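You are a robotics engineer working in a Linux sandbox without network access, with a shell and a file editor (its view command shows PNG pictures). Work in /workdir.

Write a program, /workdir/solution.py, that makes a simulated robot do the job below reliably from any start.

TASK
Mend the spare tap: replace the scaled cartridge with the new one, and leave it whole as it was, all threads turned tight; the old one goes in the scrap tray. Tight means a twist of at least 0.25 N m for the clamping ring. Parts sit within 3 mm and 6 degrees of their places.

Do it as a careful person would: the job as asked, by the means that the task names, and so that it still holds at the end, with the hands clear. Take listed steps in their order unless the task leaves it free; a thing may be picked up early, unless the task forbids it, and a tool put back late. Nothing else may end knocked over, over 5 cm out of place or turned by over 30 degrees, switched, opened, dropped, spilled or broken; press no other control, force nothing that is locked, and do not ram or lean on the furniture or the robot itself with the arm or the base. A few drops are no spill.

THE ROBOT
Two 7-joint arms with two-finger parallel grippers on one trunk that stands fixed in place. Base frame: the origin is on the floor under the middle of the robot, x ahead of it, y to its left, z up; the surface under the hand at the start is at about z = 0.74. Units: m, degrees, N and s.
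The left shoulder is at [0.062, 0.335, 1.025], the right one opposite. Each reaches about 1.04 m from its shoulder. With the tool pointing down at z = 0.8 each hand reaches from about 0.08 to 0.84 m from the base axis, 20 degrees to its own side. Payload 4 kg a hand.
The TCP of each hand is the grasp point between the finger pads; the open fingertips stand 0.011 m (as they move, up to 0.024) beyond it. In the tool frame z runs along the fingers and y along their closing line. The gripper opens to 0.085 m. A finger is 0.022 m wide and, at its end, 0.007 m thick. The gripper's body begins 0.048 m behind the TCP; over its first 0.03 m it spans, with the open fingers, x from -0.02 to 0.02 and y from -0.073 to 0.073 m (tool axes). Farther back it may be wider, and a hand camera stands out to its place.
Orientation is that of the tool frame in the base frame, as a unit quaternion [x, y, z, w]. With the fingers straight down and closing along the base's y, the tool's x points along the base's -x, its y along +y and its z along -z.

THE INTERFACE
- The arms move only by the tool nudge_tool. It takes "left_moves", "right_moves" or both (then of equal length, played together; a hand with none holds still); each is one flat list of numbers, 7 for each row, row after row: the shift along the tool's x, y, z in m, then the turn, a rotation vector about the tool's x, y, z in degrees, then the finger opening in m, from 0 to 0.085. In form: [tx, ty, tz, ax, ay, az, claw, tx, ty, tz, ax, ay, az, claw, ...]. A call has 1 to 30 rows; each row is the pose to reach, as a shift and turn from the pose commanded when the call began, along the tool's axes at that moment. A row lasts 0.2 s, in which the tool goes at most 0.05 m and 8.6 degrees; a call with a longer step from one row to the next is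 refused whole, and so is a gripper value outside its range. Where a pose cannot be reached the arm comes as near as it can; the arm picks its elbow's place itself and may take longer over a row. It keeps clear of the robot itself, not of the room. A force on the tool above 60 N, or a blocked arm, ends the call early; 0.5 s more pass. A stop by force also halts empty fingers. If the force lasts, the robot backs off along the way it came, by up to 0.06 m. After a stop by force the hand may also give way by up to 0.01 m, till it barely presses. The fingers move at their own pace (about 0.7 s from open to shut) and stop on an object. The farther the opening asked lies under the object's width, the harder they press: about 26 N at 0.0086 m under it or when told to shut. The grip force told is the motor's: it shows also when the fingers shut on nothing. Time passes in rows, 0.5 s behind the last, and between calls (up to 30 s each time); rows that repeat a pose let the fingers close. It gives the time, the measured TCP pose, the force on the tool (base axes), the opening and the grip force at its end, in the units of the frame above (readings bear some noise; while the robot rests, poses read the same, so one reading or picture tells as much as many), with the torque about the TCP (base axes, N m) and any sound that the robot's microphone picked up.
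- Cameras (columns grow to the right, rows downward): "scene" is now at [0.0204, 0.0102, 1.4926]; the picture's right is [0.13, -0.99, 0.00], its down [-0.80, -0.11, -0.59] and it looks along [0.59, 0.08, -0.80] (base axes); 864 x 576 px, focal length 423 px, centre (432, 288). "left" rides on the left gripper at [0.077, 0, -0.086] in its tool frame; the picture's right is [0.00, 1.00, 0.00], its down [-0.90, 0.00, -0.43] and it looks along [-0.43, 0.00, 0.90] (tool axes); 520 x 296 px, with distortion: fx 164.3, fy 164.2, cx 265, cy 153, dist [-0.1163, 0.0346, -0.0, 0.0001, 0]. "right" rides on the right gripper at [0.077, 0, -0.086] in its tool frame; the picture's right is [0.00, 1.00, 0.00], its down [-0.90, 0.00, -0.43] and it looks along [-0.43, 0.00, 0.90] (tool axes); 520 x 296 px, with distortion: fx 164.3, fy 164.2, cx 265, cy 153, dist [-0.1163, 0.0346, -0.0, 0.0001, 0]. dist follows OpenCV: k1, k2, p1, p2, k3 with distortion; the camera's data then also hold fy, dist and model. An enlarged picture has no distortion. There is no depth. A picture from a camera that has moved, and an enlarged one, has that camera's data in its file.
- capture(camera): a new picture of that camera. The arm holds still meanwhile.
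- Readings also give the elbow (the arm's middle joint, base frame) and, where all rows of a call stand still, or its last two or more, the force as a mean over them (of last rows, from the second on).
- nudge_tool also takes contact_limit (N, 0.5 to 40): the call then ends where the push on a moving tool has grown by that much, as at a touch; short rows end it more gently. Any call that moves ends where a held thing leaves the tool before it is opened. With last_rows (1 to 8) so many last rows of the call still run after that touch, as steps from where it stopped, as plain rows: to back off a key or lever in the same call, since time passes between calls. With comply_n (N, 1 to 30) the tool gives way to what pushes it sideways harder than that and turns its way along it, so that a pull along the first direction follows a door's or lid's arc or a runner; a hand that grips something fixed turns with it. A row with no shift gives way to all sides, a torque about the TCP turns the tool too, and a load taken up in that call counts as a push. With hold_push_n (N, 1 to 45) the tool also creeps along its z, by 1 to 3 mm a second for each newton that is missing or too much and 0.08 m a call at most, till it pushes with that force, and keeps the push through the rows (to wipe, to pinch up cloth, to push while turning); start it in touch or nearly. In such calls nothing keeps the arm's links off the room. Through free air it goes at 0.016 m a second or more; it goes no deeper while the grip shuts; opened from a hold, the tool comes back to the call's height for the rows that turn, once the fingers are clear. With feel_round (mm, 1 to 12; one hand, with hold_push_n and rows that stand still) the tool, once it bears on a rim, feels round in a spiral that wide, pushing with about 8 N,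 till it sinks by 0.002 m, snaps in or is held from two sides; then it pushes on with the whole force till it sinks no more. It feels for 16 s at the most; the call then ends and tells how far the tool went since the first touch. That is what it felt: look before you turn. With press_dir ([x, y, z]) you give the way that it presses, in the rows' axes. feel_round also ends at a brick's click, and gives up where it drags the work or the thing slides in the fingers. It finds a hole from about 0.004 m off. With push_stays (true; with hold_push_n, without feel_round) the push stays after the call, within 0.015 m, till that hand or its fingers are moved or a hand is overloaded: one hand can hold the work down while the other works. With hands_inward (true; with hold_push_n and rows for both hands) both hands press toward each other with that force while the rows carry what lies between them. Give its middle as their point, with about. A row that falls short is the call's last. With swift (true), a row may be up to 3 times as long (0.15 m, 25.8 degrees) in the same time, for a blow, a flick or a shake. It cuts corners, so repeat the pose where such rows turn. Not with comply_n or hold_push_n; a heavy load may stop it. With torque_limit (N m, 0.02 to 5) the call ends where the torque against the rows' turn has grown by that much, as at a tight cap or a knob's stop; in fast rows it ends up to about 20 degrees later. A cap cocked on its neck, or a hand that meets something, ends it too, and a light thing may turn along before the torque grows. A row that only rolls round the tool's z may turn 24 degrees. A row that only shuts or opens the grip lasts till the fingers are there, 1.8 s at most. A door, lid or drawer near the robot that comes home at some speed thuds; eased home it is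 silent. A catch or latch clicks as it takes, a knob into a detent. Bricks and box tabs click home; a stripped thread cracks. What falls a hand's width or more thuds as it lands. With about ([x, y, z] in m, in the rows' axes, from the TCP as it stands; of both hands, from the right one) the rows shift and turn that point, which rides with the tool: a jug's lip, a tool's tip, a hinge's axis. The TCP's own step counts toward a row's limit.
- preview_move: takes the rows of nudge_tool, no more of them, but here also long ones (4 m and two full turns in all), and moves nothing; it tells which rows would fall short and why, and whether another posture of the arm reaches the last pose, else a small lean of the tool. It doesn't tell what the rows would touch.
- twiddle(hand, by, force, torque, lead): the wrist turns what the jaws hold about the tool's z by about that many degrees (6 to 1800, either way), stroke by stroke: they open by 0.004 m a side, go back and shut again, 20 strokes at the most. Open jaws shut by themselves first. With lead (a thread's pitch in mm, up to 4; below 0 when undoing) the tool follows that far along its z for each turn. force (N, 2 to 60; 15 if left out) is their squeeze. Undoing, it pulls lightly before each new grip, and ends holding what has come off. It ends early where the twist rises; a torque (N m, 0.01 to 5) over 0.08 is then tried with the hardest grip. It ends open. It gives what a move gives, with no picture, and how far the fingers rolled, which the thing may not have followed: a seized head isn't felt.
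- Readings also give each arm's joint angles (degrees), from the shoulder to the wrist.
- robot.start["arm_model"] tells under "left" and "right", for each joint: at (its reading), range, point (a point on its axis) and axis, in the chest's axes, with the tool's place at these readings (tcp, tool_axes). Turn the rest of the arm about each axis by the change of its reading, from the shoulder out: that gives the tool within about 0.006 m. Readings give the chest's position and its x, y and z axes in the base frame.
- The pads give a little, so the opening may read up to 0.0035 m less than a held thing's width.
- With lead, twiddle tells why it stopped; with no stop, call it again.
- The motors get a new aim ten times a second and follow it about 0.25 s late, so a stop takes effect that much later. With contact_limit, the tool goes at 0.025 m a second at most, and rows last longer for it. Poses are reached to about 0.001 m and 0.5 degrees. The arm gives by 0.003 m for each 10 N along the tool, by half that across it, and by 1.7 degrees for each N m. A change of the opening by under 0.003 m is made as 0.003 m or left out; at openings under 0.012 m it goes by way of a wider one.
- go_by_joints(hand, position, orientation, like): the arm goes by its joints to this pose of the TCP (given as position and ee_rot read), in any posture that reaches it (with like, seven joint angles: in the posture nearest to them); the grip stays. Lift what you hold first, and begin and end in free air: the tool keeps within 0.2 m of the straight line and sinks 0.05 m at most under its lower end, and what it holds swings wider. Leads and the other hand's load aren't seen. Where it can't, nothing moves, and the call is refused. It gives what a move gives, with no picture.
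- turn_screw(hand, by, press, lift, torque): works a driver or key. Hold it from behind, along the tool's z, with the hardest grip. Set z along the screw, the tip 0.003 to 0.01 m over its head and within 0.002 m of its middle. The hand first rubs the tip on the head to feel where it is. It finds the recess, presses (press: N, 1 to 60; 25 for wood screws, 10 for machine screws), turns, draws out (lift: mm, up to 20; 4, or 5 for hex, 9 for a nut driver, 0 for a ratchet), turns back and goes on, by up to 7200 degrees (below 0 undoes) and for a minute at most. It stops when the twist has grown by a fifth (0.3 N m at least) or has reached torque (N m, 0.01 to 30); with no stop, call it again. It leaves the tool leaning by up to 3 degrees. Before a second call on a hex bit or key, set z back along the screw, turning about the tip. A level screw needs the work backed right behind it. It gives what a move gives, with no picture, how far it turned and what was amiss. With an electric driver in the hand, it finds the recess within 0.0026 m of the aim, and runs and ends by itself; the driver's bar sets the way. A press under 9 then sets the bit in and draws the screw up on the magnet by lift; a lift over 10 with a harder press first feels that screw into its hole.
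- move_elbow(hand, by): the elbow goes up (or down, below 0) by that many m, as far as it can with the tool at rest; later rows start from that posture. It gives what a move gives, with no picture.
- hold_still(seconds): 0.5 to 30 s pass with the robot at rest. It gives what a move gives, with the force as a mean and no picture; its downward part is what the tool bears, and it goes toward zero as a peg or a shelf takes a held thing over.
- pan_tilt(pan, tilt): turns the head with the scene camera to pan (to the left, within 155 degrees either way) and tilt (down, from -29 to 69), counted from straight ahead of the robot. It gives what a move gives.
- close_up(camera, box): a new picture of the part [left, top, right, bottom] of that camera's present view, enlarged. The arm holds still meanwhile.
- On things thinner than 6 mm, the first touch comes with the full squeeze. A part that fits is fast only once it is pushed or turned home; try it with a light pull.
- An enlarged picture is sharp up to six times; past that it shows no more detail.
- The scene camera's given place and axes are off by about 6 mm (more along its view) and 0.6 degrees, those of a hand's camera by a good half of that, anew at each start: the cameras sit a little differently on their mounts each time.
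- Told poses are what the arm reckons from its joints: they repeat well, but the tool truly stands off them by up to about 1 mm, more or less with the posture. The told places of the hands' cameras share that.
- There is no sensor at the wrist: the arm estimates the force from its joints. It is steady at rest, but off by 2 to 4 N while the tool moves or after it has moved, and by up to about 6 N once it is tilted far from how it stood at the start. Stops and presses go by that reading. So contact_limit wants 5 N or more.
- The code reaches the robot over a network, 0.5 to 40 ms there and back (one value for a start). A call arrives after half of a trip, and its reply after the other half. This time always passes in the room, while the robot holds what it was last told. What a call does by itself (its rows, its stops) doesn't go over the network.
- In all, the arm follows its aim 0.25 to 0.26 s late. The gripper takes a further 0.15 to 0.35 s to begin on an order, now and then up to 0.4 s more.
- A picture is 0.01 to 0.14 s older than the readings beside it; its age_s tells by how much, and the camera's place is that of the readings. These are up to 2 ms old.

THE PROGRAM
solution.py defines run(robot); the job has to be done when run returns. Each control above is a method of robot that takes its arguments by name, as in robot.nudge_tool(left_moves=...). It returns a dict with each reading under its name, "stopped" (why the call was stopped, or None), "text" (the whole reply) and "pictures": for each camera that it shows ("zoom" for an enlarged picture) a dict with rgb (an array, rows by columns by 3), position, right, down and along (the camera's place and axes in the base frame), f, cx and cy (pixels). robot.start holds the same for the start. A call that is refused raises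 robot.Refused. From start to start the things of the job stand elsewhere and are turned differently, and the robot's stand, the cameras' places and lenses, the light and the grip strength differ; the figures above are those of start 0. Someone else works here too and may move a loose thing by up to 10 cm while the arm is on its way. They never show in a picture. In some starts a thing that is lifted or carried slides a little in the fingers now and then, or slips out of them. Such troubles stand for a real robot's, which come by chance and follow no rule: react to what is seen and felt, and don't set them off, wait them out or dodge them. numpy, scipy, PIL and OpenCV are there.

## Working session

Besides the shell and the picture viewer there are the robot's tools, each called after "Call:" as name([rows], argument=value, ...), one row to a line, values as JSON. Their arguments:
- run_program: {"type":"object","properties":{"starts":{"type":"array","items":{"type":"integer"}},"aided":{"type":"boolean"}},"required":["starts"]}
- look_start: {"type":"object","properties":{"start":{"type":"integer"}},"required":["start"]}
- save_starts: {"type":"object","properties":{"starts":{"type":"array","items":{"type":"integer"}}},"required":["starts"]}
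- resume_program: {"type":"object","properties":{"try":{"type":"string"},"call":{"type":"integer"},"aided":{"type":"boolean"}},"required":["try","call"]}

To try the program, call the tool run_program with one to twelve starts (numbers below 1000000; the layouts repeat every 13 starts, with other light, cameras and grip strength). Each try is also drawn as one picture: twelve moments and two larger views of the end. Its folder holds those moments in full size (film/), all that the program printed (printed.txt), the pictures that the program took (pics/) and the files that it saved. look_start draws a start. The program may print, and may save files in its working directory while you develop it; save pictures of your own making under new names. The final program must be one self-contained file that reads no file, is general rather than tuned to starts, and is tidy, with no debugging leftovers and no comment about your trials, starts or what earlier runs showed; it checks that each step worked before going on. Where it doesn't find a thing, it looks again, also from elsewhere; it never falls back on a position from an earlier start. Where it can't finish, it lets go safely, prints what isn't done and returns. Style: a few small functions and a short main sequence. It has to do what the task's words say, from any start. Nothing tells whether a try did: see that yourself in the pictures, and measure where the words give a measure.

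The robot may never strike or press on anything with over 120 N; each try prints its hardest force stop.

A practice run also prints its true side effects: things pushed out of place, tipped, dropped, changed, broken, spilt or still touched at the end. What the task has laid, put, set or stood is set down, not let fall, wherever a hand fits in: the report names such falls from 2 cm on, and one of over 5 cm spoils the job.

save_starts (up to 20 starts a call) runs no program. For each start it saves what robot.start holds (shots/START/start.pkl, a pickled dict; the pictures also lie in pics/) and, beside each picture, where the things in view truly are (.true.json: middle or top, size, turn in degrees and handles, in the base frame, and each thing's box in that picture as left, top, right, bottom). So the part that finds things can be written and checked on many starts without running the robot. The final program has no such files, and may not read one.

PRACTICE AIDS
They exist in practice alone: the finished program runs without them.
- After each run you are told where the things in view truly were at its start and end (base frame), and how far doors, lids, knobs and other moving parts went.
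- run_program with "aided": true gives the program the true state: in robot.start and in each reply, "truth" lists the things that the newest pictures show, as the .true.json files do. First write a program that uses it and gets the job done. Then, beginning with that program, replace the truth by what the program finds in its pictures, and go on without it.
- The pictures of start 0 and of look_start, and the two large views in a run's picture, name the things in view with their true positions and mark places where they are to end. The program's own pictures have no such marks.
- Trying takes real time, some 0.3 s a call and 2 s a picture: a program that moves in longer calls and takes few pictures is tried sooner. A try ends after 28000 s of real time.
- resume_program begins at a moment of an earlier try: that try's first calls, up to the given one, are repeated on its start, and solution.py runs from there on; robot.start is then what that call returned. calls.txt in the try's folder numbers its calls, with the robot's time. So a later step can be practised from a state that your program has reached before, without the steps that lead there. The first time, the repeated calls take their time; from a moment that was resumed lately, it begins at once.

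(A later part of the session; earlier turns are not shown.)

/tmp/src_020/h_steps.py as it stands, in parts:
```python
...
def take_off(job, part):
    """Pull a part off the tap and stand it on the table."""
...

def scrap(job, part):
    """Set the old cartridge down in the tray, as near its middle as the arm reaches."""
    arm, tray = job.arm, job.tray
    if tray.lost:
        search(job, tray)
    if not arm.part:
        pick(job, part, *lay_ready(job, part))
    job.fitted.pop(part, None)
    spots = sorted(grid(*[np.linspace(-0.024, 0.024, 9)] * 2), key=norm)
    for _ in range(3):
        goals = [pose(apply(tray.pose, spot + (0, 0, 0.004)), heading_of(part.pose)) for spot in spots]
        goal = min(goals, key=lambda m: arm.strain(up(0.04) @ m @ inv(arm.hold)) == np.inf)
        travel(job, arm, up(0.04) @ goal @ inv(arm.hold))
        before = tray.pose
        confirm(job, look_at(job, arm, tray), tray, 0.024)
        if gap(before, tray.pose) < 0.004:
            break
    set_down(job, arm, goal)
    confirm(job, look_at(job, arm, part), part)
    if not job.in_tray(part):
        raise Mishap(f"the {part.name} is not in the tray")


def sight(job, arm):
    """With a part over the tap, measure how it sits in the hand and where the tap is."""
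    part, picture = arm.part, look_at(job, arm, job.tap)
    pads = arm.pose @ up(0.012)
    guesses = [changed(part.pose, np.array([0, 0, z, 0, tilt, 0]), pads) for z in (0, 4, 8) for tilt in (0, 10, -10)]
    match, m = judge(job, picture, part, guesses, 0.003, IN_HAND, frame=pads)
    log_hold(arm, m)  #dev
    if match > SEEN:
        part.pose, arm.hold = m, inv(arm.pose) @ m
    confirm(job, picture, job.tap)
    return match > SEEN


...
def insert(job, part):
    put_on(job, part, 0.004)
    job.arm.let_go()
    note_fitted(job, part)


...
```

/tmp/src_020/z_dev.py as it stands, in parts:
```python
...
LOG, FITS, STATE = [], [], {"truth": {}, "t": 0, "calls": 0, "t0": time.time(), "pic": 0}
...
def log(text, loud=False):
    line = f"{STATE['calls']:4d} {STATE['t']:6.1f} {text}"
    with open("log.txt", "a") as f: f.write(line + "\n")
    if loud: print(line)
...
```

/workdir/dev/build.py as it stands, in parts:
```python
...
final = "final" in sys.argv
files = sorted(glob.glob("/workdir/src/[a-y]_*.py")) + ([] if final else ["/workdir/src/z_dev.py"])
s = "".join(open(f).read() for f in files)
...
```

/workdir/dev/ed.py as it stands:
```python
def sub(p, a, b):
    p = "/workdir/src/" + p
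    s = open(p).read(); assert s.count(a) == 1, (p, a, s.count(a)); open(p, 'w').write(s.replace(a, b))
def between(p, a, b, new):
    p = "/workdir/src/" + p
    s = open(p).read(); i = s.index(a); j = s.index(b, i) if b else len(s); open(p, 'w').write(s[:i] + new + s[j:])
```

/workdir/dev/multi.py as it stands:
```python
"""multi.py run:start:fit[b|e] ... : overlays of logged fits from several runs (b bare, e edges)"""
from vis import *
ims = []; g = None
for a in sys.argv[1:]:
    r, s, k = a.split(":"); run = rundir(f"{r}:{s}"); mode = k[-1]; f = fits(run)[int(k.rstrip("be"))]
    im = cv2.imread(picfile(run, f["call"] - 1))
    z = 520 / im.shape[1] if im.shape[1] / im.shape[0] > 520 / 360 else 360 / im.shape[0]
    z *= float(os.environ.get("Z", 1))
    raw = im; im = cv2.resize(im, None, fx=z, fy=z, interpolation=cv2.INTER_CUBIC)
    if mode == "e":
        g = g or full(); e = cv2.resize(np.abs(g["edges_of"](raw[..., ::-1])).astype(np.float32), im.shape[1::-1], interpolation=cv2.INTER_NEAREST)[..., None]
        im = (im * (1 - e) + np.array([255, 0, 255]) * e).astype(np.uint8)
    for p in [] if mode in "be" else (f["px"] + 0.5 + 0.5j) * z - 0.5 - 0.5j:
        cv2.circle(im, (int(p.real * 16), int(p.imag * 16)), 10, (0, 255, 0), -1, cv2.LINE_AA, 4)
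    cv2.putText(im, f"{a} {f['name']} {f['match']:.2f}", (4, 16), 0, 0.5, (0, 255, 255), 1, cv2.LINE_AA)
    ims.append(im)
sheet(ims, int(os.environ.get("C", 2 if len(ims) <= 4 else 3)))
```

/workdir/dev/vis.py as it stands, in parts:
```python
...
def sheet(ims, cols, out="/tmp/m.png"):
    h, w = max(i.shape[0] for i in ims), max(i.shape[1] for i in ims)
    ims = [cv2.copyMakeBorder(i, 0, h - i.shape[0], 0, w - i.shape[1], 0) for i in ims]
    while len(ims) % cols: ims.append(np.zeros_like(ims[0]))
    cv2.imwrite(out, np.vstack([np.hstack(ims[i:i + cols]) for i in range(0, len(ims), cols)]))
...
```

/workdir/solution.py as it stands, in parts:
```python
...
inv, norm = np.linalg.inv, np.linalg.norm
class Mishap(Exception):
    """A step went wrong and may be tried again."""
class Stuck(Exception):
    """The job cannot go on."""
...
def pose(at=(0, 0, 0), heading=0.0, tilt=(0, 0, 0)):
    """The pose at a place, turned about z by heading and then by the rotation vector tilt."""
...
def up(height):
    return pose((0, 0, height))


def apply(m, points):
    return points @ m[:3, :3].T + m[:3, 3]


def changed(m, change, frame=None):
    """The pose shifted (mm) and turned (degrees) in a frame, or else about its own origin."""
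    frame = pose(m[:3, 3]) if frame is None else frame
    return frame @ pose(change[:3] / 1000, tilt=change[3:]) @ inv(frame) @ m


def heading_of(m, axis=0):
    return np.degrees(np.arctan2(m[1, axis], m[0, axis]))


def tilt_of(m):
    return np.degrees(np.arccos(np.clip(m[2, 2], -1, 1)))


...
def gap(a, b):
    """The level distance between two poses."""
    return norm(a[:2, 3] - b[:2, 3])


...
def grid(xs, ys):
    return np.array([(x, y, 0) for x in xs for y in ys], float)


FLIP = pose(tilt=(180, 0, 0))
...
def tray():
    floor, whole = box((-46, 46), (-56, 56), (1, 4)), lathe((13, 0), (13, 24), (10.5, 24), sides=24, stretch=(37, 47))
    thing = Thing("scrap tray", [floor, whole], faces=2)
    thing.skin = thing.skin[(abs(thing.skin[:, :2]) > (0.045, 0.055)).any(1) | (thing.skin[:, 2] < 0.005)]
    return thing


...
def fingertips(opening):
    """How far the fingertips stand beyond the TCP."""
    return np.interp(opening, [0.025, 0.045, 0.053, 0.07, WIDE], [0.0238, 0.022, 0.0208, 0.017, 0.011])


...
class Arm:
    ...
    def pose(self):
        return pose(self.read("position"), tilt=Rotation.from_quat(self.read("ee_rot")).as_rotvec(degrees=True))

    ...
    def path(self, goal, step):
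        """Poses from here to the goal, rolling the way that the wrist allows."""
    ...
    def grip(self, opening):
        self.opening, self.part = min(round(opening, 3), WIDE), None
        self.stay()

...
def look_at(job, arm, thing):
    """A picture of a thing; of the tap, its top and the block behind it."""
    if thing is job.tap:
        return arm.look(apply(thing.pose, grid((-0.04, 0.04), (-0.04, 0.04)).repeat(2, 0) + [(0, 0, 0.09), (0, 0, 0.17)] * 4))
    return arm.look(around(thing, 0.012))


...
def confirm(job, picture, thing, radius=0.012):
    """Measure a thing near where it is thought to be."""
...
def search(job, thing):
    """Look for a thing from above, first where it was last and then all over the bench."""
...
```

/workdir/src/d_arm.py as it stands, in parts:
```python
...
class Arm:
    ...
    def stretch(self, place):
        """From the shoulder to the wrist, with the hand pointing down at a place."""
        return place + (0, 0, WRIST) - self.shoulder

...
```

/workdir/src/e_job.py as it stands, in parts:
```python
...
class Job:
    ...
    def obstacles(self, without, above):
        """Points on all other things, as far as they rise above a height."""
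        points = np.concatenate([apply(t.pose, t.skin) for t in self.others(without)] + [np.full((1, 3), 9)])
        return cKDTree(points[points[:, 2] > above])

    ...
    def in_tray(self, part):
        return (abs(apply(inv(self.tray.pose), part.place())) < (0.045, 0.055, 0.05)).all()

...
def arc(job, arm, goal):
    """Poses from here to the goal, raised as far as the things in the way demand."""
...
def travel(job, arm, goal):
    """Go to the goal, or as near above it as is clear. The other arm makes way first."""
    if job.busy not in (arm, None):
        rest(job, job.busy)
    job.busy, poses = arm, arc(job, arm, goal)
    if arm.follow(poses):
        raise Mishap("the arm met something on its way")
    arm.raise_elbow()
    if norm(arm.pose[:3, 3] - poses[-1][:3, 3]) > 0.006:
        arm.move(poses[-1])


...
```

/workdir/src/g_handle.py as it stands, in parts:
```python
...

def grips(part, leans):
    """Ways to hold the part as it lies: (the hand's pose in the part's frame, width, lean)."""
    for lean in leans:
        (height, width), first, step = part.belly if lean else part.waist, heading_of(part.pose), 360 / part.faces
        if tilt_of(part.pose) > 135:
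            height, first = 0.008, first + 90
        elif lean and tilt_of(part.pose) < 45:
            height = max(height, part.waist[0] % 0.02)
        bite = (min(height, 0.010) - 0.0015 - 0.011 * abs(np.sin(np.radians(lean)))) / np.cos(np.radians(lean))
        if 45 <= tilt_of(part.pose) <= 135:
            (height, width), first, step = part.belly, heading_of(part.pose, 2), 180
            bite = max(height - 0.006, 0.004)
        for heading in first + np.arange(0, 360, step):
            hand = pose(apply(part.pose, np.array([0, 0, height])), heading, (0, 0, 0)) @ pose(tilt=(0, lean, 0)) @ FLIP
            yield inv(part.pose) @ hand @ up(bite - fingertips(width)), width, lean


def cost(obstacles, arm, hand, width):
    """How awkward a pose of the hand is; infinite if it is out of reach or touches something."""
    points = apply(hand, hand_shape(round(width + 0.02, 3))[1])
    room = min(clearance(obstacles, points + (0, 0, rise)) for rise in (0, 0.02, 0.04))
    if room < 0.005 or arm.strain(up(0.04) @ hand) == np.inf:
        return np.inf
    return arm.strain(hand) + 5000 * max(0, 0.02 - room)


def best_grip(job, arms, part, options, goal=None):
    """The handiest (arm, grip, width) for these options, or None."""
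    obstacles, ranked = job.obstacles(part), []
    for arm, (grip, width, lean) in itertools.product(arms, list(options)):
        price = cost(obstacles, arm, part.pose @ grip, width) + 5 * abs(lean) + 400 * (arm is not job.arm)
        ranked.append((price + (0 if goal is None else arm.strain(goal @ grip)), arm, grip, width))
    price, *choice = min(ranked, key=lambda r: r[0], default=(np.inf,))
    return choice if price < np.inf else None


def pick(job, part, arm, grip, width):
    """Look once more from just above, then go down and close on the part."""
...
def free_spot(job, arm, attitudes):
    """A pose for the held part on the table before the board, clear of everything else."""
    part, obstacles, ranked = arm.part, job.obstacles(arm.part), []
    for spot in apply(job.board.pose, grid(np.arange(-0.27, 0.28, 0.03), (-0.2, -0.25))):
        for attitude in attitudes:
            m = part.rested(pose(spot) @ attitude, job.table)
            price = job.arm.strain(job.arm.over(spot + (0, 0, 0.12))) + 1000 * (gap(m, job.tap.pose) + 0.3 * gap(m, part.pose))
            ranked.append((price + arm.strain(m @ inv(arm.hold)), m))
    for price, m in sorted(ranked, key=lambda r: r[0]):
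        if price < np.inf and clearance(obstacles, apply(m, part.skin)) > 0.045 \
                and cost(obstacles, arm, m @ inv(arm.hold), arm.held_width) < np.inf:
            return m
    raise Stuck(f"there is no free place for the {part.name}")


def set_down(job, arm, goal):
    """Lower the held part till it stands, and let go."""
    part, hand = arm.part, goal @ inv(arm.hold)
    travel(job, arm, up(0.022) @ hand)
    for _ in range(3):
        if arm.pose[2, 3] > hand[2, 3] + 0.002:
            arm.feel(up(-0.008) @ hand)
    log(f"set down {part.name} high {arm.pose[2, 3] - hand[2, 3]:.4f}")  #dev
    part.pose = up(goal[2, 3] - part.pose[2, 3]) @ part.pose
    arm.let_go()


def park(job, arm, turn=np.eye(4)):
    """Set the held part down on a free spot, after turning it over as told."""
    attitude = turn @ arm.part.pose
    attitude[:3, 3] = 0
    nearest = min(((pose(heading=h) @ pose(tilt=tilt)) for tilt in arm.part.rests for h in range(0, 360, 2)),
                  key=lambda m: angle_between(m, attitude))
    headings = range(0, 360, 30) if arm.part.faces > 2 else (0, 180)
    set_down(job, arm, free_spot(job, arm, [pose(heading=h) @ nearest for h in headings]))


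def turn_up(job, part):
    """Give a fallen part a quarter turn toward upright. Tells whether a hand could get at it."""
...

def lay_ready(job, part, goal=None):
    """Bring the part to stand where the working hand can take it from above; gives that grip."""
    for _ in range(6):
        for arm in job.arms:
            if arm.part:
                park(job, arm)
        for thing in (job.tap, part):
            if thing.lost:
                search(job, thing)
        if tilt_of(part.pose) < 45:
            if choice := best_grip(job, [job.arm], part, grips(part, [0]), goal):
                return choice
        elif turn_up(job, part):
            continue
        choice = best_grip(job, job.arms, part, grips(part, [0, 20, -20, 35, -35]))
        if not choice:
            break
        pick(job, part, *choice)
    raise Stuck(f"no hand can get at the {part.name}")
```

```bash
cd /workdir/dev; cat > /tmp/e2.py <<'E'
import sys; sys.path.insert(0, "/workdir/dev")
from ed import *
between("g_handle.py", "def grips(part, leans):", "def cost(", '''def grips(part, leans):
    """Ways to hold the part as it lies: (the hand's pose in the part's frame, width, lean)."""
    lying = 45 < tilt_of(part.pose) <= 135
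    height, width = part.belly if lying else part.waist
    headings = heading_of(part.pose, 2 * lying) + np.arange(0, 360, 180 if lying else 360 / part.faces)
    if tilt_of(part.pose) > 135:
        height, headings = 0.008, headings + 90
    for lean, heading in itertools.product(leans, headings):
        slope = np.radians(abs(lean))
        bite = max(height - 0.006, 0.004) if lying else (min(height, 0.010) - 0.0015 - 0.011 * np.sin(slope)) / np.cos(slope)
        hand = pose(apply(part.pose, np.array([0, 0, height])), heading) @ pose(tilt=(0, lean, 0)) @ FLIP
        yield inv(part.pose) @ hand @ up(bite - fingertips(width)), width, lean


''')
sub("g_handle.py", "obstacles, ranked = job.obstacles(part), []", "obstacles, ranked = job.obstacles(part, apply(part.pose, part.skin)[:, 2].min() + 0.004), []")
sub("g_handle.py", "arm.part, job.obstacles(arm.part), []", "arm.part, job.obstacles(arm.part, job.table + 0.012), []")
sub("g_handle.py", '''    part.pose = up(goal[2, 3] - part.pose[2, 3]) @ part.pose
''', '''    if gap(arm.pose, hand) > 0.006 or arm.pose[2, 3] > hand[2, 3] + 0.018:
        raise Mishap(f"the {part.name} did not get down to its place")
    part.pose = up(goal[2, 3] - part.pose[2, 3]) @ part.pose
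''')
sub("g_handle.py", '''    headings = range(0, 360, 30) if arm.part.faces > 2 else (0, 180)
    set_down(job, arm, free_spot(job, arm, [pose(heading=h) @ nearest for h in headings]))
''', '''    set_down(job, arm, free_spot(job, arm, [pose(heading=h) @ nearest for h in range(0, 360, 30)]))
''')
between("g_handle.py", "def lay_ready(", None, '''def lay_ready(job, part, goal=None, taker=None):
    """Bring the part to stand where a hand, by default the working one, can take it from above; gives that grip."""
    for _ in range(6):
        for arm in job.arms:
            if arm.part:
                park(job, arm)
        for thing in (job.tap, part):
            if thing.lost:
                search(job, thing)
        if tilt_of(part.pose) < 45:
            if choice := best_grip(job, [taker or job.arm], part, grips(part, [0]), goal):
                return choice
        elif turn_up(job, part):
            continue
        choice = best_grip(job, job.arms, part, grips(part, [0, 20, -20, 35, -35]))
        if not choice:
            break
        pick(job, part, *choice)
    raise Stuck(f"no hand can get at the {part.name}")


''')
between("h_steps.py", "def scrap(job, part):", "def sight(", '''def tray_spot(job):
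    """An arm that reaches into the tray, and the spot nearest to the tray's middle that it reaches."""
    spots = apply(job.tray.pose, np.array(sorted(grid(*[np.linspace(-0.024, 0.024, 9)] * 2), key=norm)) + (0, 0, 0.004))
    for arm, spot in itertools.product([job.arm, *job.arms], spots):
        if norm(arm.stretch(spot + (0, 0, 0.115))) < 0.728:
            return arm, spot
    raise Stuck("the scrap tray is out of reach")


def scrap(job, part):
    """Set the old cartridge down in the tray."""
    for thing in (job.tray, part):
        if thing.lost and thing not in job.fitted:
            search(job, thing)
    arm, spot = tray_spot(job)
    if not arm.part:
        if job.in_tray(part) and not best_grip(job, job.arms, part, grips(part, [0])):
            return
        pick(job, part, *lay_ready(job, part, taker=arm))
    job.fitted.pop(part, None)
    travel(job, arm, pose(spot + (0, 0, 0.04), heading_of(part.pose)) @ inv(arm.hold))
    confirm(job, look_at(job, arm, job.tray), job.tray, 0.024)
    other, spot = tray_spot(job)
    if other is not arm:
        raise Mishap("the tray is out of this hand's reach")
    set_down(job, arm, pose(spot, heading_of(part.pose)))
    confirm(job, look_at(job, arm, part), part)
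    if not job.in_tray(part):
        raise Mishap(f"the {part.name} is not in the tray")


''')
sub("e_job.py", '''    job.busy, poses = arm, arc(job, arm, goal)
''', '''    job.busy, poses = arm, arc(job, arm, goal)
    inject(job, arm, poses)  #dev
''')
open("/workdir/src/z_dev.py", "a").write('''def log_changes(job, before, now, change):
    im = (now - 20).clip(0, 255).astype(np.uint8)[..., ::-1].copy(); im[..., 2][change > 0] = 255
    cv2.imwrite(f"change_{STATE['calls']}.jpg", im)
DROP = 0.0
def inject(job, arm, poses):
    """practice only: open the fingers on the way, to practise finding and righting a fallen part"""
    if "rng" not in STATE:
        STATE["rng"], STATE["dropped"] = np.random.default_rng(int(job.robot.start["pictures"]["scene"]["rgb"].sum()) + SEED), []
    rng = STATE["rng"]
    if not arm.part or len(poses) < 8 or arm.part.name in STATE["dropped"] or rng.random() >= DROP or (ONLY and ONLY not in arm.part.name): return
    STATE["dropped"].append(arm.part.name)
    k = min(int(rng.integers(2, 8)), len(poses) - 3); held, part = arm.opening, arm.part
    poses = list(poses[:k + 4])
    if rng.random() < TILT:
        poses = poses[:k + 1]; top = up(0.04) @ poses[-1]; a = rng.uniform(0, 2 * np.pi); t = rng.uniform(30, 60)
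        poses += [up(0.02) @ poses[-1]] + [changed(top, np.array([0, 0, 0, s * np.cos(a), s * np.sin(a), 0])) for s in np.linspace(0, t, 10)]
        k = len(poses); poses += [poses[-1]] * 4
    rows = [inv(poses[0]) @ m for m in poses[1:]]
    moves = [float(v) for i, m in enumerate(rows) for v in (*m[:3, 3], *Rotation.from_matrix(m[:3, :3]).as_rotvec(degrees=True), 0.0 if i < k - 1 else arm.held_width + 0.012)]
    job.reply = job.robot.nudge_tool(**{f"{arm.side}_moves": moves})
    part.pose, part.lost = arm.pose @ arm.hold, True
    arm.grip(arm.held_width + 0.02)
    raise Mishap(f"INJECTED drop of the {part.name}")
SEED, ONLY, TILT = 0, "", 0.0
''')
E
python3 /tmp/e2.py; cat > cfg.sh <<'E'
#!/bin/bash
# cfg.sh DROP TILT SEED ONLY
sed -i "s/^DROP = .*/DROP = $1/; s/^SEED, ONLY, TILT = .*/SEED, ONLY, TILT = ${3:-0}, \"$4\", ${2:-0}/" /workdir/src/z_dev.py; python3 /workdir/dev/build.py
E
chmod +x cfg.sh; ./cfg.sh 0.3 0 0 ""; python3 -m pyflakes ../solution.py 2>/dev/null | head
```

```text
1408 lines
```

```bash
cd /workdir/dev; python3 - <<'E'
from ed import *
sub("h_steps.py", '''    arm, spot = tray_spot(job)
    if not arm.part:
''', '''    arm, spot = tray_spot(job)
    if arm is not job.arm:
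        take_off(job, part)
    if not arm.part:
''')
E
./cfg.sh 0.35 0 0 ""
```

```text
1410 lines
```

Call:
run_program(starts=[17,20,32,33,35,38], aided=true)

```text
start 17: the program ran to its end; ended at 499 s after 299 calls; force stops 0; side effects: none; picture: runs/021_start17/film.png
truly, at the start (base frame, m): new cartridge middle [0.402, -0.011, 0.759], turned 101.0 degrees; domed shroud middle [0.593, 0.06, 0.878], turned 0.0 degrees; mixer lever middle [0.593, 0.027, 0.905], turned 0.0 degrees; tap scrap top [0.558, 0.23, 0.752], turned -90.0 degrees; spare tap middle [0.593, 0.026, 0.812], turned 0.0 degrees; scrap tray middle [0.558, 0.23, 0.76], turned -90.0 degrees; red work board middle [0.613, 0.035, 0.744], turned -90.0 degrees
truly, at the end (base frame, m): new cartridge middle [0.593, 0.058, 0.875], turned -1.0 degrees; clamping ring middle [0.466, -0.073, 0.753], turned -58.0 degrees; domed shroud middle [0.539, 0.014, 0.789], turned -12.0 degrees; mixer lever middle [0.412, 0.124, 0.753], turned 0.0 degrees; scaled cartridge middle [0.557, 0.228, 0.787], turned -7.0 degrees; tap scrap top [0.558, 0.23, 0.752], turned -90.0 degrees; scrap tray middle [0.558, 0.23, 0.76], turned -90.0 degrees
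Trying again: INJECTED drop of the new cartridge.
  38   60.2 MISHAP INJECTED drop of the new cartridge
Trying again: INJECTED drop of the shroud.
  88  150.3 MISHAP INJECTED drop of the shroud
Trying again: INJECTED drop of the scaled cartridge.
 151  264.8 MISHAP INJECTED drop of the scaled cartridge
Trying again: the clamping ring slipped out of the hand.
 197  331.1 MISHAP the clamping ring slipped out of the hand
Stopped: the clamping ring was not found. Not done: screw the ring tight; press on the shroud; press on the lever; check the tap.
 299  498.8 END real 475

start 20: the program ran to its end; ended at 420 s after 158 calls; force stops 0; side effects: none; picture: runs/021_start20/film.png
truly, at the start (base frame, m): new cartridge middle [0.543, -0.159, 0.783], turned 144.0 degrees; domed shroud middle [0.643, 0.01, 0.878], turned 0.0 degrees; mixer lever middle [0.643, -0.023, 0.905], turned 0.0 degrees; tap scrap top [0.608, 0.18, 0.752], turned -90.0 degrees
truly, at the end (base frame, m): new cartridge middle [0.543, -0.159, 0.783], turned 144.0 degrees; domed shroud middle [0.643, 0.01, 0.879], turned 0.0 degrees; mixer lever middle [0.461, -0.023, 0.753], turned 0.0 degrees; scaled cartridge middle [0.643, 0.009, 0.875], turned 0.0 degrees; tap scrap top [0.608, 0.18, 0.752], turned -90.0 degrees; scrap tray middle [0.608, 0.18, 0.76], turned -90.0 degrees
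Trying again: INJECTED drop of the shroud.
  43   75.2 MISHAP INJECTED drop of the shroud
Trying again: the fingers missed the clamping ring.
  68  110.9 MISHAP the fingers missed the clamping ring
Trying again: the fingers missed the clamping ring.
  84  156.5 MISHAP the fingers missed the clamping ring
Trying again: the fingers missed the clamping ring.
 100  202.1 MISHAP the fingers missed the clamping ring
Stopped: the tap was not found. Not done: undo the clamping ring; lay the ring aside; put the scaled cartridge in the tray; put in the new cartridge; screw the ring tight; press on the shroud; press on the lever; check the tap.
 158  420.2 END real 455

start 32: the program ran to its end; ended at 422 s after 260 calls; force stops 0; side effects: none; picture: runs/021_start32/film.png
truly, at the start (base frame, m): new cartridge middle [0.503, -0.302, 0.783], turned -9.0 degrees; domed shroud middle [0.593, -0.09, 0.878], turned 0.0 degrees; mixer lever middle [0.593, -0.123, 0.905], turned 0.0 degrees; tap scrap top [0.558, 0.08, 0.752], turned -90.0 degrees; scrap tray middle [0.558, 0.08, 0.76], turned -90.0 degrees; spare tap middle [0.593, -0.124, 0.812], turned 0.0 degrees; red work board middle [0.613, -0.115, 0.744], turned -90.0 degrees
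truly, at the end (base frame, m): new cartridge middle [0.593, -0.091, 0.875], turned -2.0 degrees; domed shroud middle [0.593, -0.09, 0.878], turned 0.0 degrees; mixer lever middle [0.592, -0.123, 0.905], turned -1.0 degrees; scaled cartridge middle [0.557, 0.078, 0.787], turned 0.0 degrees; tap scrap top [0.558, 0.08, 0.752], turned -90.0 degrees; spare tap middle [0.593, -0.124, 0.812], turned 0.0 degrees
Trying again: the clamping ring is not where it was.
 138  234.2 MISHAP the clamping ring is not where it was
The tap is mended.
 260  422.3 END real 462

start 33: the program ran to its end; ended at 406 s after 222 calls; force stops 0; side effects: none; picture: runs/021_start33/film.png
truly, at the start (base frame, m): new cartridge middle [0.543, -0.159, 0.783], turned 144.0 degrees; domed shroud middle [0.643, 0.01, 0.878], turned 0.0 degrees; mixer lever middle [0.643, -0.023, 0.905], turned 0.0 degrees; tap scrap top [0.608, 0.18, 0.752], turned -90.0 degrees; spare tap middle [0.643, -0.024, 0.812], turned 0.0 degrees; red work board middle [0.663, -0.015, 0.744], turned -90.0 degrees; scrap tray middle [0.608, 0.18, 0.76], turned -90.0 degrees
truly, at the end (base frame, m): new cartridge middle [0.643, 0.008, 0.875], turned 0.0 degrees; clamping ring middle [0.457, 0.251, 0.747], turned -67.0 degrees; domed shroud middle [0.46, 0.131, 0.753], turned 1.0 degrees; mixer lever middle [0.46, -0.023, 0.753], turned 1.0 degrees; scaled cartridge middle [0.607, 0.179, 0.787], turned 1.0 degrees; tap scrap top [0.608, 0.18, 0.752], turned -90.0 degrees; scrap tray middle [0.608, 0.18, 0.76], turned -90.0 degrees
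Trying again: INJECTED drop of the shroud.
  43   76.0 MISHAP INJECTED drop of the shroud
Trying again: INJECTED drop of the clamping ring.
 119  213.9 MISHAP INJECTED drop of the clamping ring
Trying again: the fingers missed the clamping ring.
 169  299.7 MISHAP the fingers missed the clamping ring
Stopped: there is no free place for the clamping ring. Not done: screw the ring tight; press on the shroud; press on the lever; check the tap.
 222  406.3 END real 406

start 35: the program ran to its end; ended at 471 s after 161 calls; force stops 0; side effects: none; picture: runs/021_start35/film.png
truly, at the start (base frame, m): new cartridge middle [0.541, -0.154, 0.783], turned -12.0 degrees; domed shroud middle [0.643, 0.06, 0.878], turned 0.0 degrees; mixer lever middle [0.643, 0.027, 0.905], turned 0.0 degrees; tap scrap top [0.608, 0.23, 0.752], turned -90.0 degrees; scrap tray middle [0.608, 0.23, 0.76], turned -90.0 degrees
truly, at the end (base frame, m): new cartridge middle [0.541, -0.154, 0.783], turned -12.0 degrees; domed shroud middle [0.643, 0.06, 0.878], turned 0.0 degrees; mixer lever middle [0.48, -0.039, 0.76], turned 160.0 degrees; scaled cartridge middle [0.643, 0.059, 0.875], turned 0.0 degrees; tap scrap top [0.608, 0.23, 0.752], turned -90.0 degrees; scrap tray middle [0.608, 0.23, 0.76], turned -90.0 degrees
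Trying again: INJECTED drop of the lever.
  32   54.4 MISHAP INJECTED drop of the lever
Stopped: the lever was not found. Not done: pull off the lever; pull off the shroud; undo the clamping ring; lay the ring aside; put the scaled cartridge in the tray; put in the new cartridge; screw the ring tight; press on the shroud; press on the lever; check the tap.
 161  470.8 END real 551

start 38: the program ran to its end; ended at 444 s after 254 calls; force stops 0; side effects: none; picture: runs/021_start38/film.png
truly, at the start (base frame, m): new cartridge middle [0.512, -0.236, 0.757], turned -85.0 degrees; domed shroud middle [0.693, -0.09, 0.878], turned 0.0 degrees; mixer lever middle [0.693, -0.123, 0.905], turned 0.0 degrees; tap scrap top [0.658, 0.08, 0.752], turned -90.0 degrees; scrap tray middle [0.658, 0.08, 0.76], turned -90.0 degrees
truly, at the end (base frame, m): new cartridge middle [0.693, -0.091, 0.875], turned -1.0 degrees; domed shroud middle [0.693, -0.09, 0.878], turned -1.0 degrees; mixer lever middle [0.693, -0.123, 0.905], turned 0.0 degrees; scaled cartridge middle [0.646, 0.072, 0.787], turned 0.0 degrees; tap scrap top [0.658, 0.08, 0.752], turned -90.0 degrees
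The tap is mended.
 254  443.7 END real 498
```

```bash
cd /workdir/dev; cat > fl.sh <<'E'
#!/bin/bash
# fl.sh run start from to : fits, changes, mishaps only
awk -v a=$3 -v b=$4 '$1>=a && $1<=b' /workdir/runs/$1_start$2/log.txt | grep -E "FIT|CHANGE|MISHAP|STEP|set down|HOLD|put_on" | sed 's/  */ /g; s/clamping //; s/ cartridge//; s/match=//; s/\[ /[/g' | cut -c1-${W:-170}
E
chmod +x fl.sh; ./fl.sh 021 17 197 240; echo; ./fl.sh 021 20 43 70; echo; ./fl.sh 021 35 32 60; ls ../runs/021_start{17,20,33,35}/*.jpg
```

```text
 197 331.1 MISHAP the ring slipped out of the hand
 199 336.4 CHANGE [0.4144 -0.0038 0.7558] 1.00
 199 336.4 CHANGE [0.4624 -0.0718 0.7558] 0.99
 199 336.4 CHANGE [0.3824 -0.0358 0.7558] 0.84
 199 336.4 CHANGE [0.5344 0.2642 0.7678] 0.70
 199 336.4 CHANGE [0.5144 0.0522 0.7638] 0.60
 199 336.4 CHANGE [0.5584 0.1882 0.7678] 0.57
 199 336.4 CHANGE [0.3704 0.0082 0.7558] 0.55
 199 336.4 CHANGE [0.5904 0.0482 0.7908] 0.51
 199 336.4 CHANGE [0.5144 0.2002 0.7678] 0.50
 199 336.4 CHANGE [0.5784 0.2762 0.7638] 0.48
 199 336.4 CHANGE [0.4584 -0.0238 0.7558] 0.47
 199 336.4 CHANGE [0.3824 0.0922 0.7558] 0.46
 199 336.4 CHANGE [0.3704 0.1362 0.7558] 0.37
 199 336.4 CHANGE [0.4504 0.0242 0.7558] 0.35
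 199 336.4 CHANGE [0.4744 -0.1158 0.7558] 0.34
 199 336.4 CHANGE [0.4304 -0.1038 0.7558] 0.30
 199 336.4 CHANGE [0.3904 0.1842 0.7558] 0.25
 199 336.4 CHANGE [0.5344 -0.0278 0.7908] 0.24
 199 336.4 CHANGE [0.6024 0.2002 0.7678] 0.23
 199 336.4 CHANGE [0.5024 0.0082 0.7638] 0.21
 199 336.4 CHANGE [0.5024 -0.0518 0.7638] 0.20
 202 341.7 FIT 53 ring 0.49 col=0.78 p=[0.4695 -0.0725 0.7488] h=0.0 tilt=0.0 TRUE [0.466, -0.073, 0.753] yaw -58.0 tilt 13 err=[3.5 0.5 3.3]
 202 341.7 FIT 54 ring 0.63 col=0.77 p=[0.4668 -0.0729 0.746 ] h=-0.0 tilt=3.0 TRUE [0.466, -0.073, 0.753] yaw -58.0 tilt 13 err=[1.2 0.1 0.5]
 205 346.2 FIT 55 ring 0.27 col=0.67 p=[0.4676 -0.0714 0.7408] h=0.2 tilt=0.0 TRUE [0.466, -0.073, 0.753] yaw -58.0 tilt 13 err=[1.6 1.6 -4.7]
 205 346.2 FIT 56 ring 0.42 col=0.69 p=[0.4686 -0.0726 0.743 ] h=0.2 tilt=6.8 TRUE [0.466, -0.073, 0.753] yaw -58.0 tilt 13 err=[1.7 0.3 -2.5]
 211 353.7 FIT 57 ring 0.24 col=0.00 p=[0.4779 -0.0008 0.7719] h=178.7 tilt=90.0 TRUE [0.466, -0.073, 0.753] yaw -58.0 tilt 13 err=[19.4 72. 18.9]
 211 353.7 FIT 58 ring 0.62 col=0.00 p=[0.4785 -0.0017 0.772 ] h=179.7 tilt=85.9 TRUE [0.466, -0.073, 0.753] yaw -58.0 tilt 13 err=[20. 71.3 19.5]
 214 356.8 FIT 59 ring 0.79 col=0.73 p=[0.4675 -0.0732 0.7408] h=0.3 tilt=0.0 TRUE [0.466, -0.073, 0.753] yaw -58.0 tilt 13 err=[1.5 -0.2 -4.7]
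 214 356.8 FIT 60 ring 0.81 col=0.74 p=[0.4677 -0.0732 0.7426] h=0.1 tilt=1.2 TRUE [0.466, -0.073, 0.753] yaw -58.0 tilt 13 err=[1.6 -0.2 -2.9]
 217 361.3 FIT 61 ring 0.29 col=0.67 p=[0.4673 -0.0716 0.7408] h=-0.6 tilt=0.0 TRUE [0.466, -0.073, 0.753] yaw -58.0 tilt 13 err=[1.3 1.4 -4.7]
 217 361.3 FIT 62 ring 0.39 col=0.66 p=[0.4683 -0.0725 0.7428] h=-0.7 tilt=6.1 TRUE [0.466, -0.073, 0.753] yaw -58.0 tilt 13 err=[1.5 0.4 -2.8]
 226 371.7 FIT 63 ring 0.26 col=0.46 p=[0.4666 -0.0624 0.7408] h=-2.0 tilt=0.0 TRUE [0.466, -0.073, 0.753] yaw -58.0 tilt 13 err=[0.6 10.6 -4.7]
 226 371.7 FIT 64 ring 0.29 col=0.45 p=[0.4672 -0.062 0.7414] h=-1.4 tilt=1.2 TRUE [0.466, -0.073, 0.753] yaw -58.0 tilt 13 err=[1.3 10.8 -4.1]
 229 375.6 FIT 65 ring 0.20 col=0.07 p=[0.5711 0.0313 0.7989] h=0.6 tilt=90.0 
 229 375.6 FIT 66 ring 0.23 col=0.06 p=[0.571 0.0299 0.7989] h=-3.2 tilt=89.8 
 229 375.6 FIT 67 ring 0.50 col=0.28 p=[0.5934 0.0585 0.8764] h=-90.7 tilt=9.6 
 232 379.0 FIT 68 ring 0.09 col=0.03 p=[0.5801 0.0458 0.7758] h=-0.3 tilt=0.0 
 232 379.0 FIT 69 ring 0.11 col=0.09 p=[0.5775 0.0491 0.7758] h=0.1 tilt=0.3 
 232 379.0 FIT 70 ring 0.42 col=0.16 p=[0.594 0.0548 0.8656] h=-88.8 tilt=15.4 
 235 382.9 FIT 71 ring 0.86 col=0.77 p=[0.4672 -0.0734 0.7408] h=0.2 tilt=0.0 TRUE [0.466, -0.073, 0.753] yaw -58.0 tilt 13 err=[1.2 -0.4 -4.7]
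 235 382.9 FIT 72 ring 0.86 col=0.78 p=[0.4674 -0.0733 0.7425] h=-0.3 tilt=0.5 TRUE [0.466, -0.073, 0.753] yaw -58.0 tilt 13 err=[1.4 -0.3 -3. ]
 235 382.9 FIT 73 ring 0.40 col=0.23 p=[0.5904 0.0546 0.8731] h=-89.3 tilt=16.3 TRUE [0.466, -0.073, 0.753] yaw -58.0 tilt 13 err=[123.4 125.7 127.3]
 238 388.4 FIT 74 ring 0.30 col=0.67 p=[0.4672 -0.0715 0.7408] h=-0.8 tilt=0.0 TRUE [0.466, -0.073, 0.753] yaw -58.0 tilt 13 err=[1.2 1.5 -4.7]
 238 388.4 FIT 75 ring 0.43 col=0.67 p=[0.4685 -0.0725 0.7431] h=-0.9 tilt=7.3 TRUE [0.466, -0.073, 0.753] yaw -58.0 tilt 13 err=[1.5 0.4 -2.5]

 43 75.2 MISHAP INJECTED drop of the shroud
 45 79.8 CHANGE [0.4307 -0.0524 0.7547] 0.50
 45 79.8 CHANGE [0.4183 -0.0085 0.7547] 0.41
 45 79.8 CHANGE [0.442 0.0437 0.7547] 0.33
 48 84.3 FIT 12 shroud 0.37 col=1.00 p=[0.4599 0.0193 0.7667] h=179.3 tilt=180.0 TRUE [0.643, 0.011, 0.879] yaw 1.0 tilt 0 err=[-183.1 8.3 -125.8]
 48 84.3 FIT 13 shroud 0.37 col=1.00 p=[0.4597 0.0192 0.7662] h=-179.7 tilt=178.1 TRUE [0.643, 0.011, 0.879] yaw 1.0 tilt 0 err=[-183. 8.1 -126.1]
 51 88.4 FIT 14 shroud 0.17 col=1.00 p=[0.4642 0.0134 0.7397] h=-0.2 tilt=0.0 TRUE [0.643, 0.011, 0.879] yaw 1.0 tilt 0 err=[-178.8 2.4 -125.8]
 51 88.4 FIT 15 shroud 0.30 col=1.00 p=[0.461 0.0162 0.7387] h=0.4 tilt=2.2 TRUE [0.643, 0.011, 0.879] yaw 1.0 tilt 0 err=[-181.9 4.9 -127.1]
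 54 92.6 FIT 16 shroud 0.22 col=1.00 p=[0.4258 -0.0296 0.7661] h=-159.8 tilt=90.0 TRUE [0.643, 0.011, 0.879] yaw 1.0 tilt 0 err=[-206.8 -37.3 -112.9]
 54 92.6 FIT 17 shroud 0.22 col=1.00 p=[0.4252 -0.0289 0.766 ] h=-154.9 tilt=89.9 TRUE [0.643, 0.011, 0.879] yaw 1.0 tilt 0 err=[-207.4 -36.6 -113. ]
 57 95.4 FIT 18 shroud 0.30 col=1.00 p=[0.4473 -0.0387 0.7661] h=-178.0 tilt=90.0 TRUE [0.643, 0.011, 0.879] yaw 1.0 tilt 0 err=[-182.4 -49.3 -112.9]
 57 95.4 FIT 19 shroud 0.42 col=1.00 p=[0.4498 -0.0352 0.765 ] h=9.9 tilt=92.9 TRUE [0.643, 0.011, 0.879] yaw 1.0 tilt 0 err=[-180.1 -46. -114.5]
 60 99.3 FIT 20 shroud 0.43 col=1.00 p=[0.4535 -0.0403 0.7661] h=179.9 tilt=90.0 TRUE [0.643, 0.011, 0.879] yaw 1.0 tilt 0 err=[-176. -51.3 -112.9]
 60 99.3 FIT 21 shroud 0.44 col=1.00 p=[0.4535 -0.0405 0.7665] h=-9.3 tilt=90.2 TRUE [0.643, 0.011, 0.879] yaw 1.0 tilt 0 err=[-176. -51.5 -112.6]
 60 99.3 STEP unscrew ring real 95
 63 104.2 FIT 22 tap 0.42 col=0.63 p=[0.6423 0.0104 0.7477] h=-89.7 tilt=0.0 TRUE [0.643, -0.023, 0.812] yaw 0.0 tilt 0 err=[-0.5 0.4 -0.3]
 68 110.9 MISHAP the fingers missed the ring

 32 54.4 MISHAP INJECTED drop of the lever
 34 58.5 CHANGE [0.4788 -0.038 0.7553] 0.99
 34 58.5 CHANGE [0.4388 -0.014 0.7553] 0.99
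 34 58.5 CHANGE [0.5228 -0.05 0.7553] 0.75
 34 58.5 CHANGE [0.4388 -0.062 0.7553] 0.74
 34 58.5 CHANGE [0.4788 0.01 0.7553] 0.43
 34 58.5 CHANGE [0.3988 -0.038 0.7553] 0.29
 34 58.5 CHANGE [0.4908 -0.082 0.7553] 0.27
 37 63.2 FIT 11 lever 0.15 col=1.00 p=[0.5017 -0.0405 0.762 ] h=165.8 tilt=90.3 TRUE [0.48, -0.039, 0.76] yaw 160.0 tilt 90 err=[-4. 18.4 2. ]
 37 63.2 FIT 12 lever 0.15 col=1.00 p=[0.5018 -0.0406 0.7615] h=165.6 tilt=89.6 TRUE [0.48, -0.039, 0.76] yaw 160.0 tilt 90 err=[-3.8 18.4 1.6]
 40 66.8 FIT 13 lever 0.39 col=0.98 p=[0.4575 -0.044 0.762 ] h=-21.4 tilt=90.3 TRUE [0.48, -0.039, 0.76] yaw 160.0 tilt 90 err=[11.7 3.9 2. ]
 40 66.8 FIT 14 lever 0.37 col=0.98 p=[0.4576 -0.0439 0.7614] h=-21.7 tilt=89.2 TRUE [0.48, -0.039, 0.76] yaw 160.0 tilt 90 err=[11.8 3.8 1.5]
 44 73.4 FIT 15 lever 0.34 col=1.00 p=[0.4454 -0.0401 0.762 ] h=-22.6 tilt=90.3 TRUE [0.48, -0.039, 0.76] yaw 160.0 tilt 90 err=[-0.5 7. 2. ]
 44 73.4 FIT 16 lever 0.36 col=1.00 p=[0.4456 -0.0407 0.7632] h=-22.5 tilt=90.3 TRUE [0.48, -0.039, 0.76] yaw 160.0 tilt 90 err=[-0.1 6.5 3.1]
 47 77.9 FIT 17 lever 0.54 col=1.00 p=[0.4456 -0.0397 0.762 ] h=-21.6 tilt=90.3 TRUE [0.48, -0.039, 0.76] yaw 160.0 tilt 90 err=[-0.2 8. 2. ]
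 47 77.9 FIT 18 lever 0.52 col=1.00 p=[0.4457 -0.0395 0.7613] h=-21.8 tilt=89.0 TRUE [0.48, -0.039, 0.76] yaw 160.0 tilt 90 err=[-0.2 8.1 1.5]
 50 82.4 FIT 19 lever 0.33 col=1.00 p=[0.4452 -0.0397 0.762 ] h=-22.7 tilt=90.3 TRUE [0.48, -0.039, 0.76] yaw 160.0 tilt 90 err=[-0.6 7.3 2. ]
 50 82.4 FIT 20 lever 0.37 col=1.00 p=[0.4455 -0.0405 0.7635] h=-22.2 tilt=90.2 TRUE [0.48, -0.039, 0.76] yaw 160.0 tilt 90 err=[-0.3 6.8 3.4]
 53 86.9 FIT 21 lever 0.35 col=1.00 p=[0.4383 -0.0374 0.762 ] h=-23.5 tilt=90.3 TRUE [0.48, -0.039, 0.76] yaw 160.0 tilt 90 err=[-7.5 9.1 2. ]
 53 86.9 FIT 22 lever 0.45 col=1.00 p=[0.4403 -0.0379 0.7614] h=-21.8 tilt=90.3 TRUE [0.48, -0.039, 0.76] yaw 160.0 tilt 90 err=[-5.5 9.7 1.3]
 56 91.4 FIT 23 lever 0.34 col=1.00 p=[0.4452 -0.0398 0.762 ] h=-23.0 tilt=90.3 TRUE [0.48, -0.039, 0.76] yaw 160.0 tilt 90 err=[-0.6 7. 2. ]
 56 91.4 FIT 24 lever 0.38 col=1.00 p=[0.4454 -0.0406 0.7633] h=-22.6 tilt=89.8 TRUE [0.48, -0.039, 0.76] yaw 160.0 tilt 90 err=[-0.4 6.5 3.3]
 59 95.9 FIT 25 lever 0.24 col=0.72 p=[0.5059 -0.0691 0.762 ] h=-93.2 tilt=90.3 TRUE [0.48, -0.039, 0.76] yaw 160.0 tilt 90 err=[38.5 -62.4 2. ]
 59 95.9 FIT 26 lever 0.26 col=0.72 p=[0.5065 -0.0662 0.762 ] h=-93.7 tilt=86.9 TRUE [0.48, -0.039, 0.76] yaw 160.0 tilt 90 err=[39.1 -59.5 2.6]
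../runs/021_start17/change_153.jpg
../runs/021_start17/change_18.jpg
../runs/021_start17/change_199.jpg
../runs/021_start17/change_40.jpg
../runs/021_start17/change_62.jpg
../runs/021_start17/change_90.jpg
../runs/021_start20/change_17.jpg
../runs/021_start20/change_45.jpg
../runs/021_start33/change_121.jpg
../runs/021_start33/change_17.jpg
../runs/021_start33/change_172.jpg
../runs/021_start33/change_204.jpg
../runs/021_start33/change_45.jpg
../runs/021_start35/change_17.jpg
../runs/021_start35/change_34.jpg
```

```bash
cd /workdir/dev; python3 - <<'E'
from vis import *
sheet([cv2.imread(f"../runs/021_start{s}/change_{k}.jpg") for s,k in ((17,199),(20,45),(33,204),(35,34))],2,"/tmp/c.png")
E
OMP_NUM_THREADS=1 python3 multi.py 021:17:56 021:17:60 021:17:56b 021:20:20 021:20:22 021:35:17 021:35:19 021:35:19e 021:35:11
```

```text
(no output)
```

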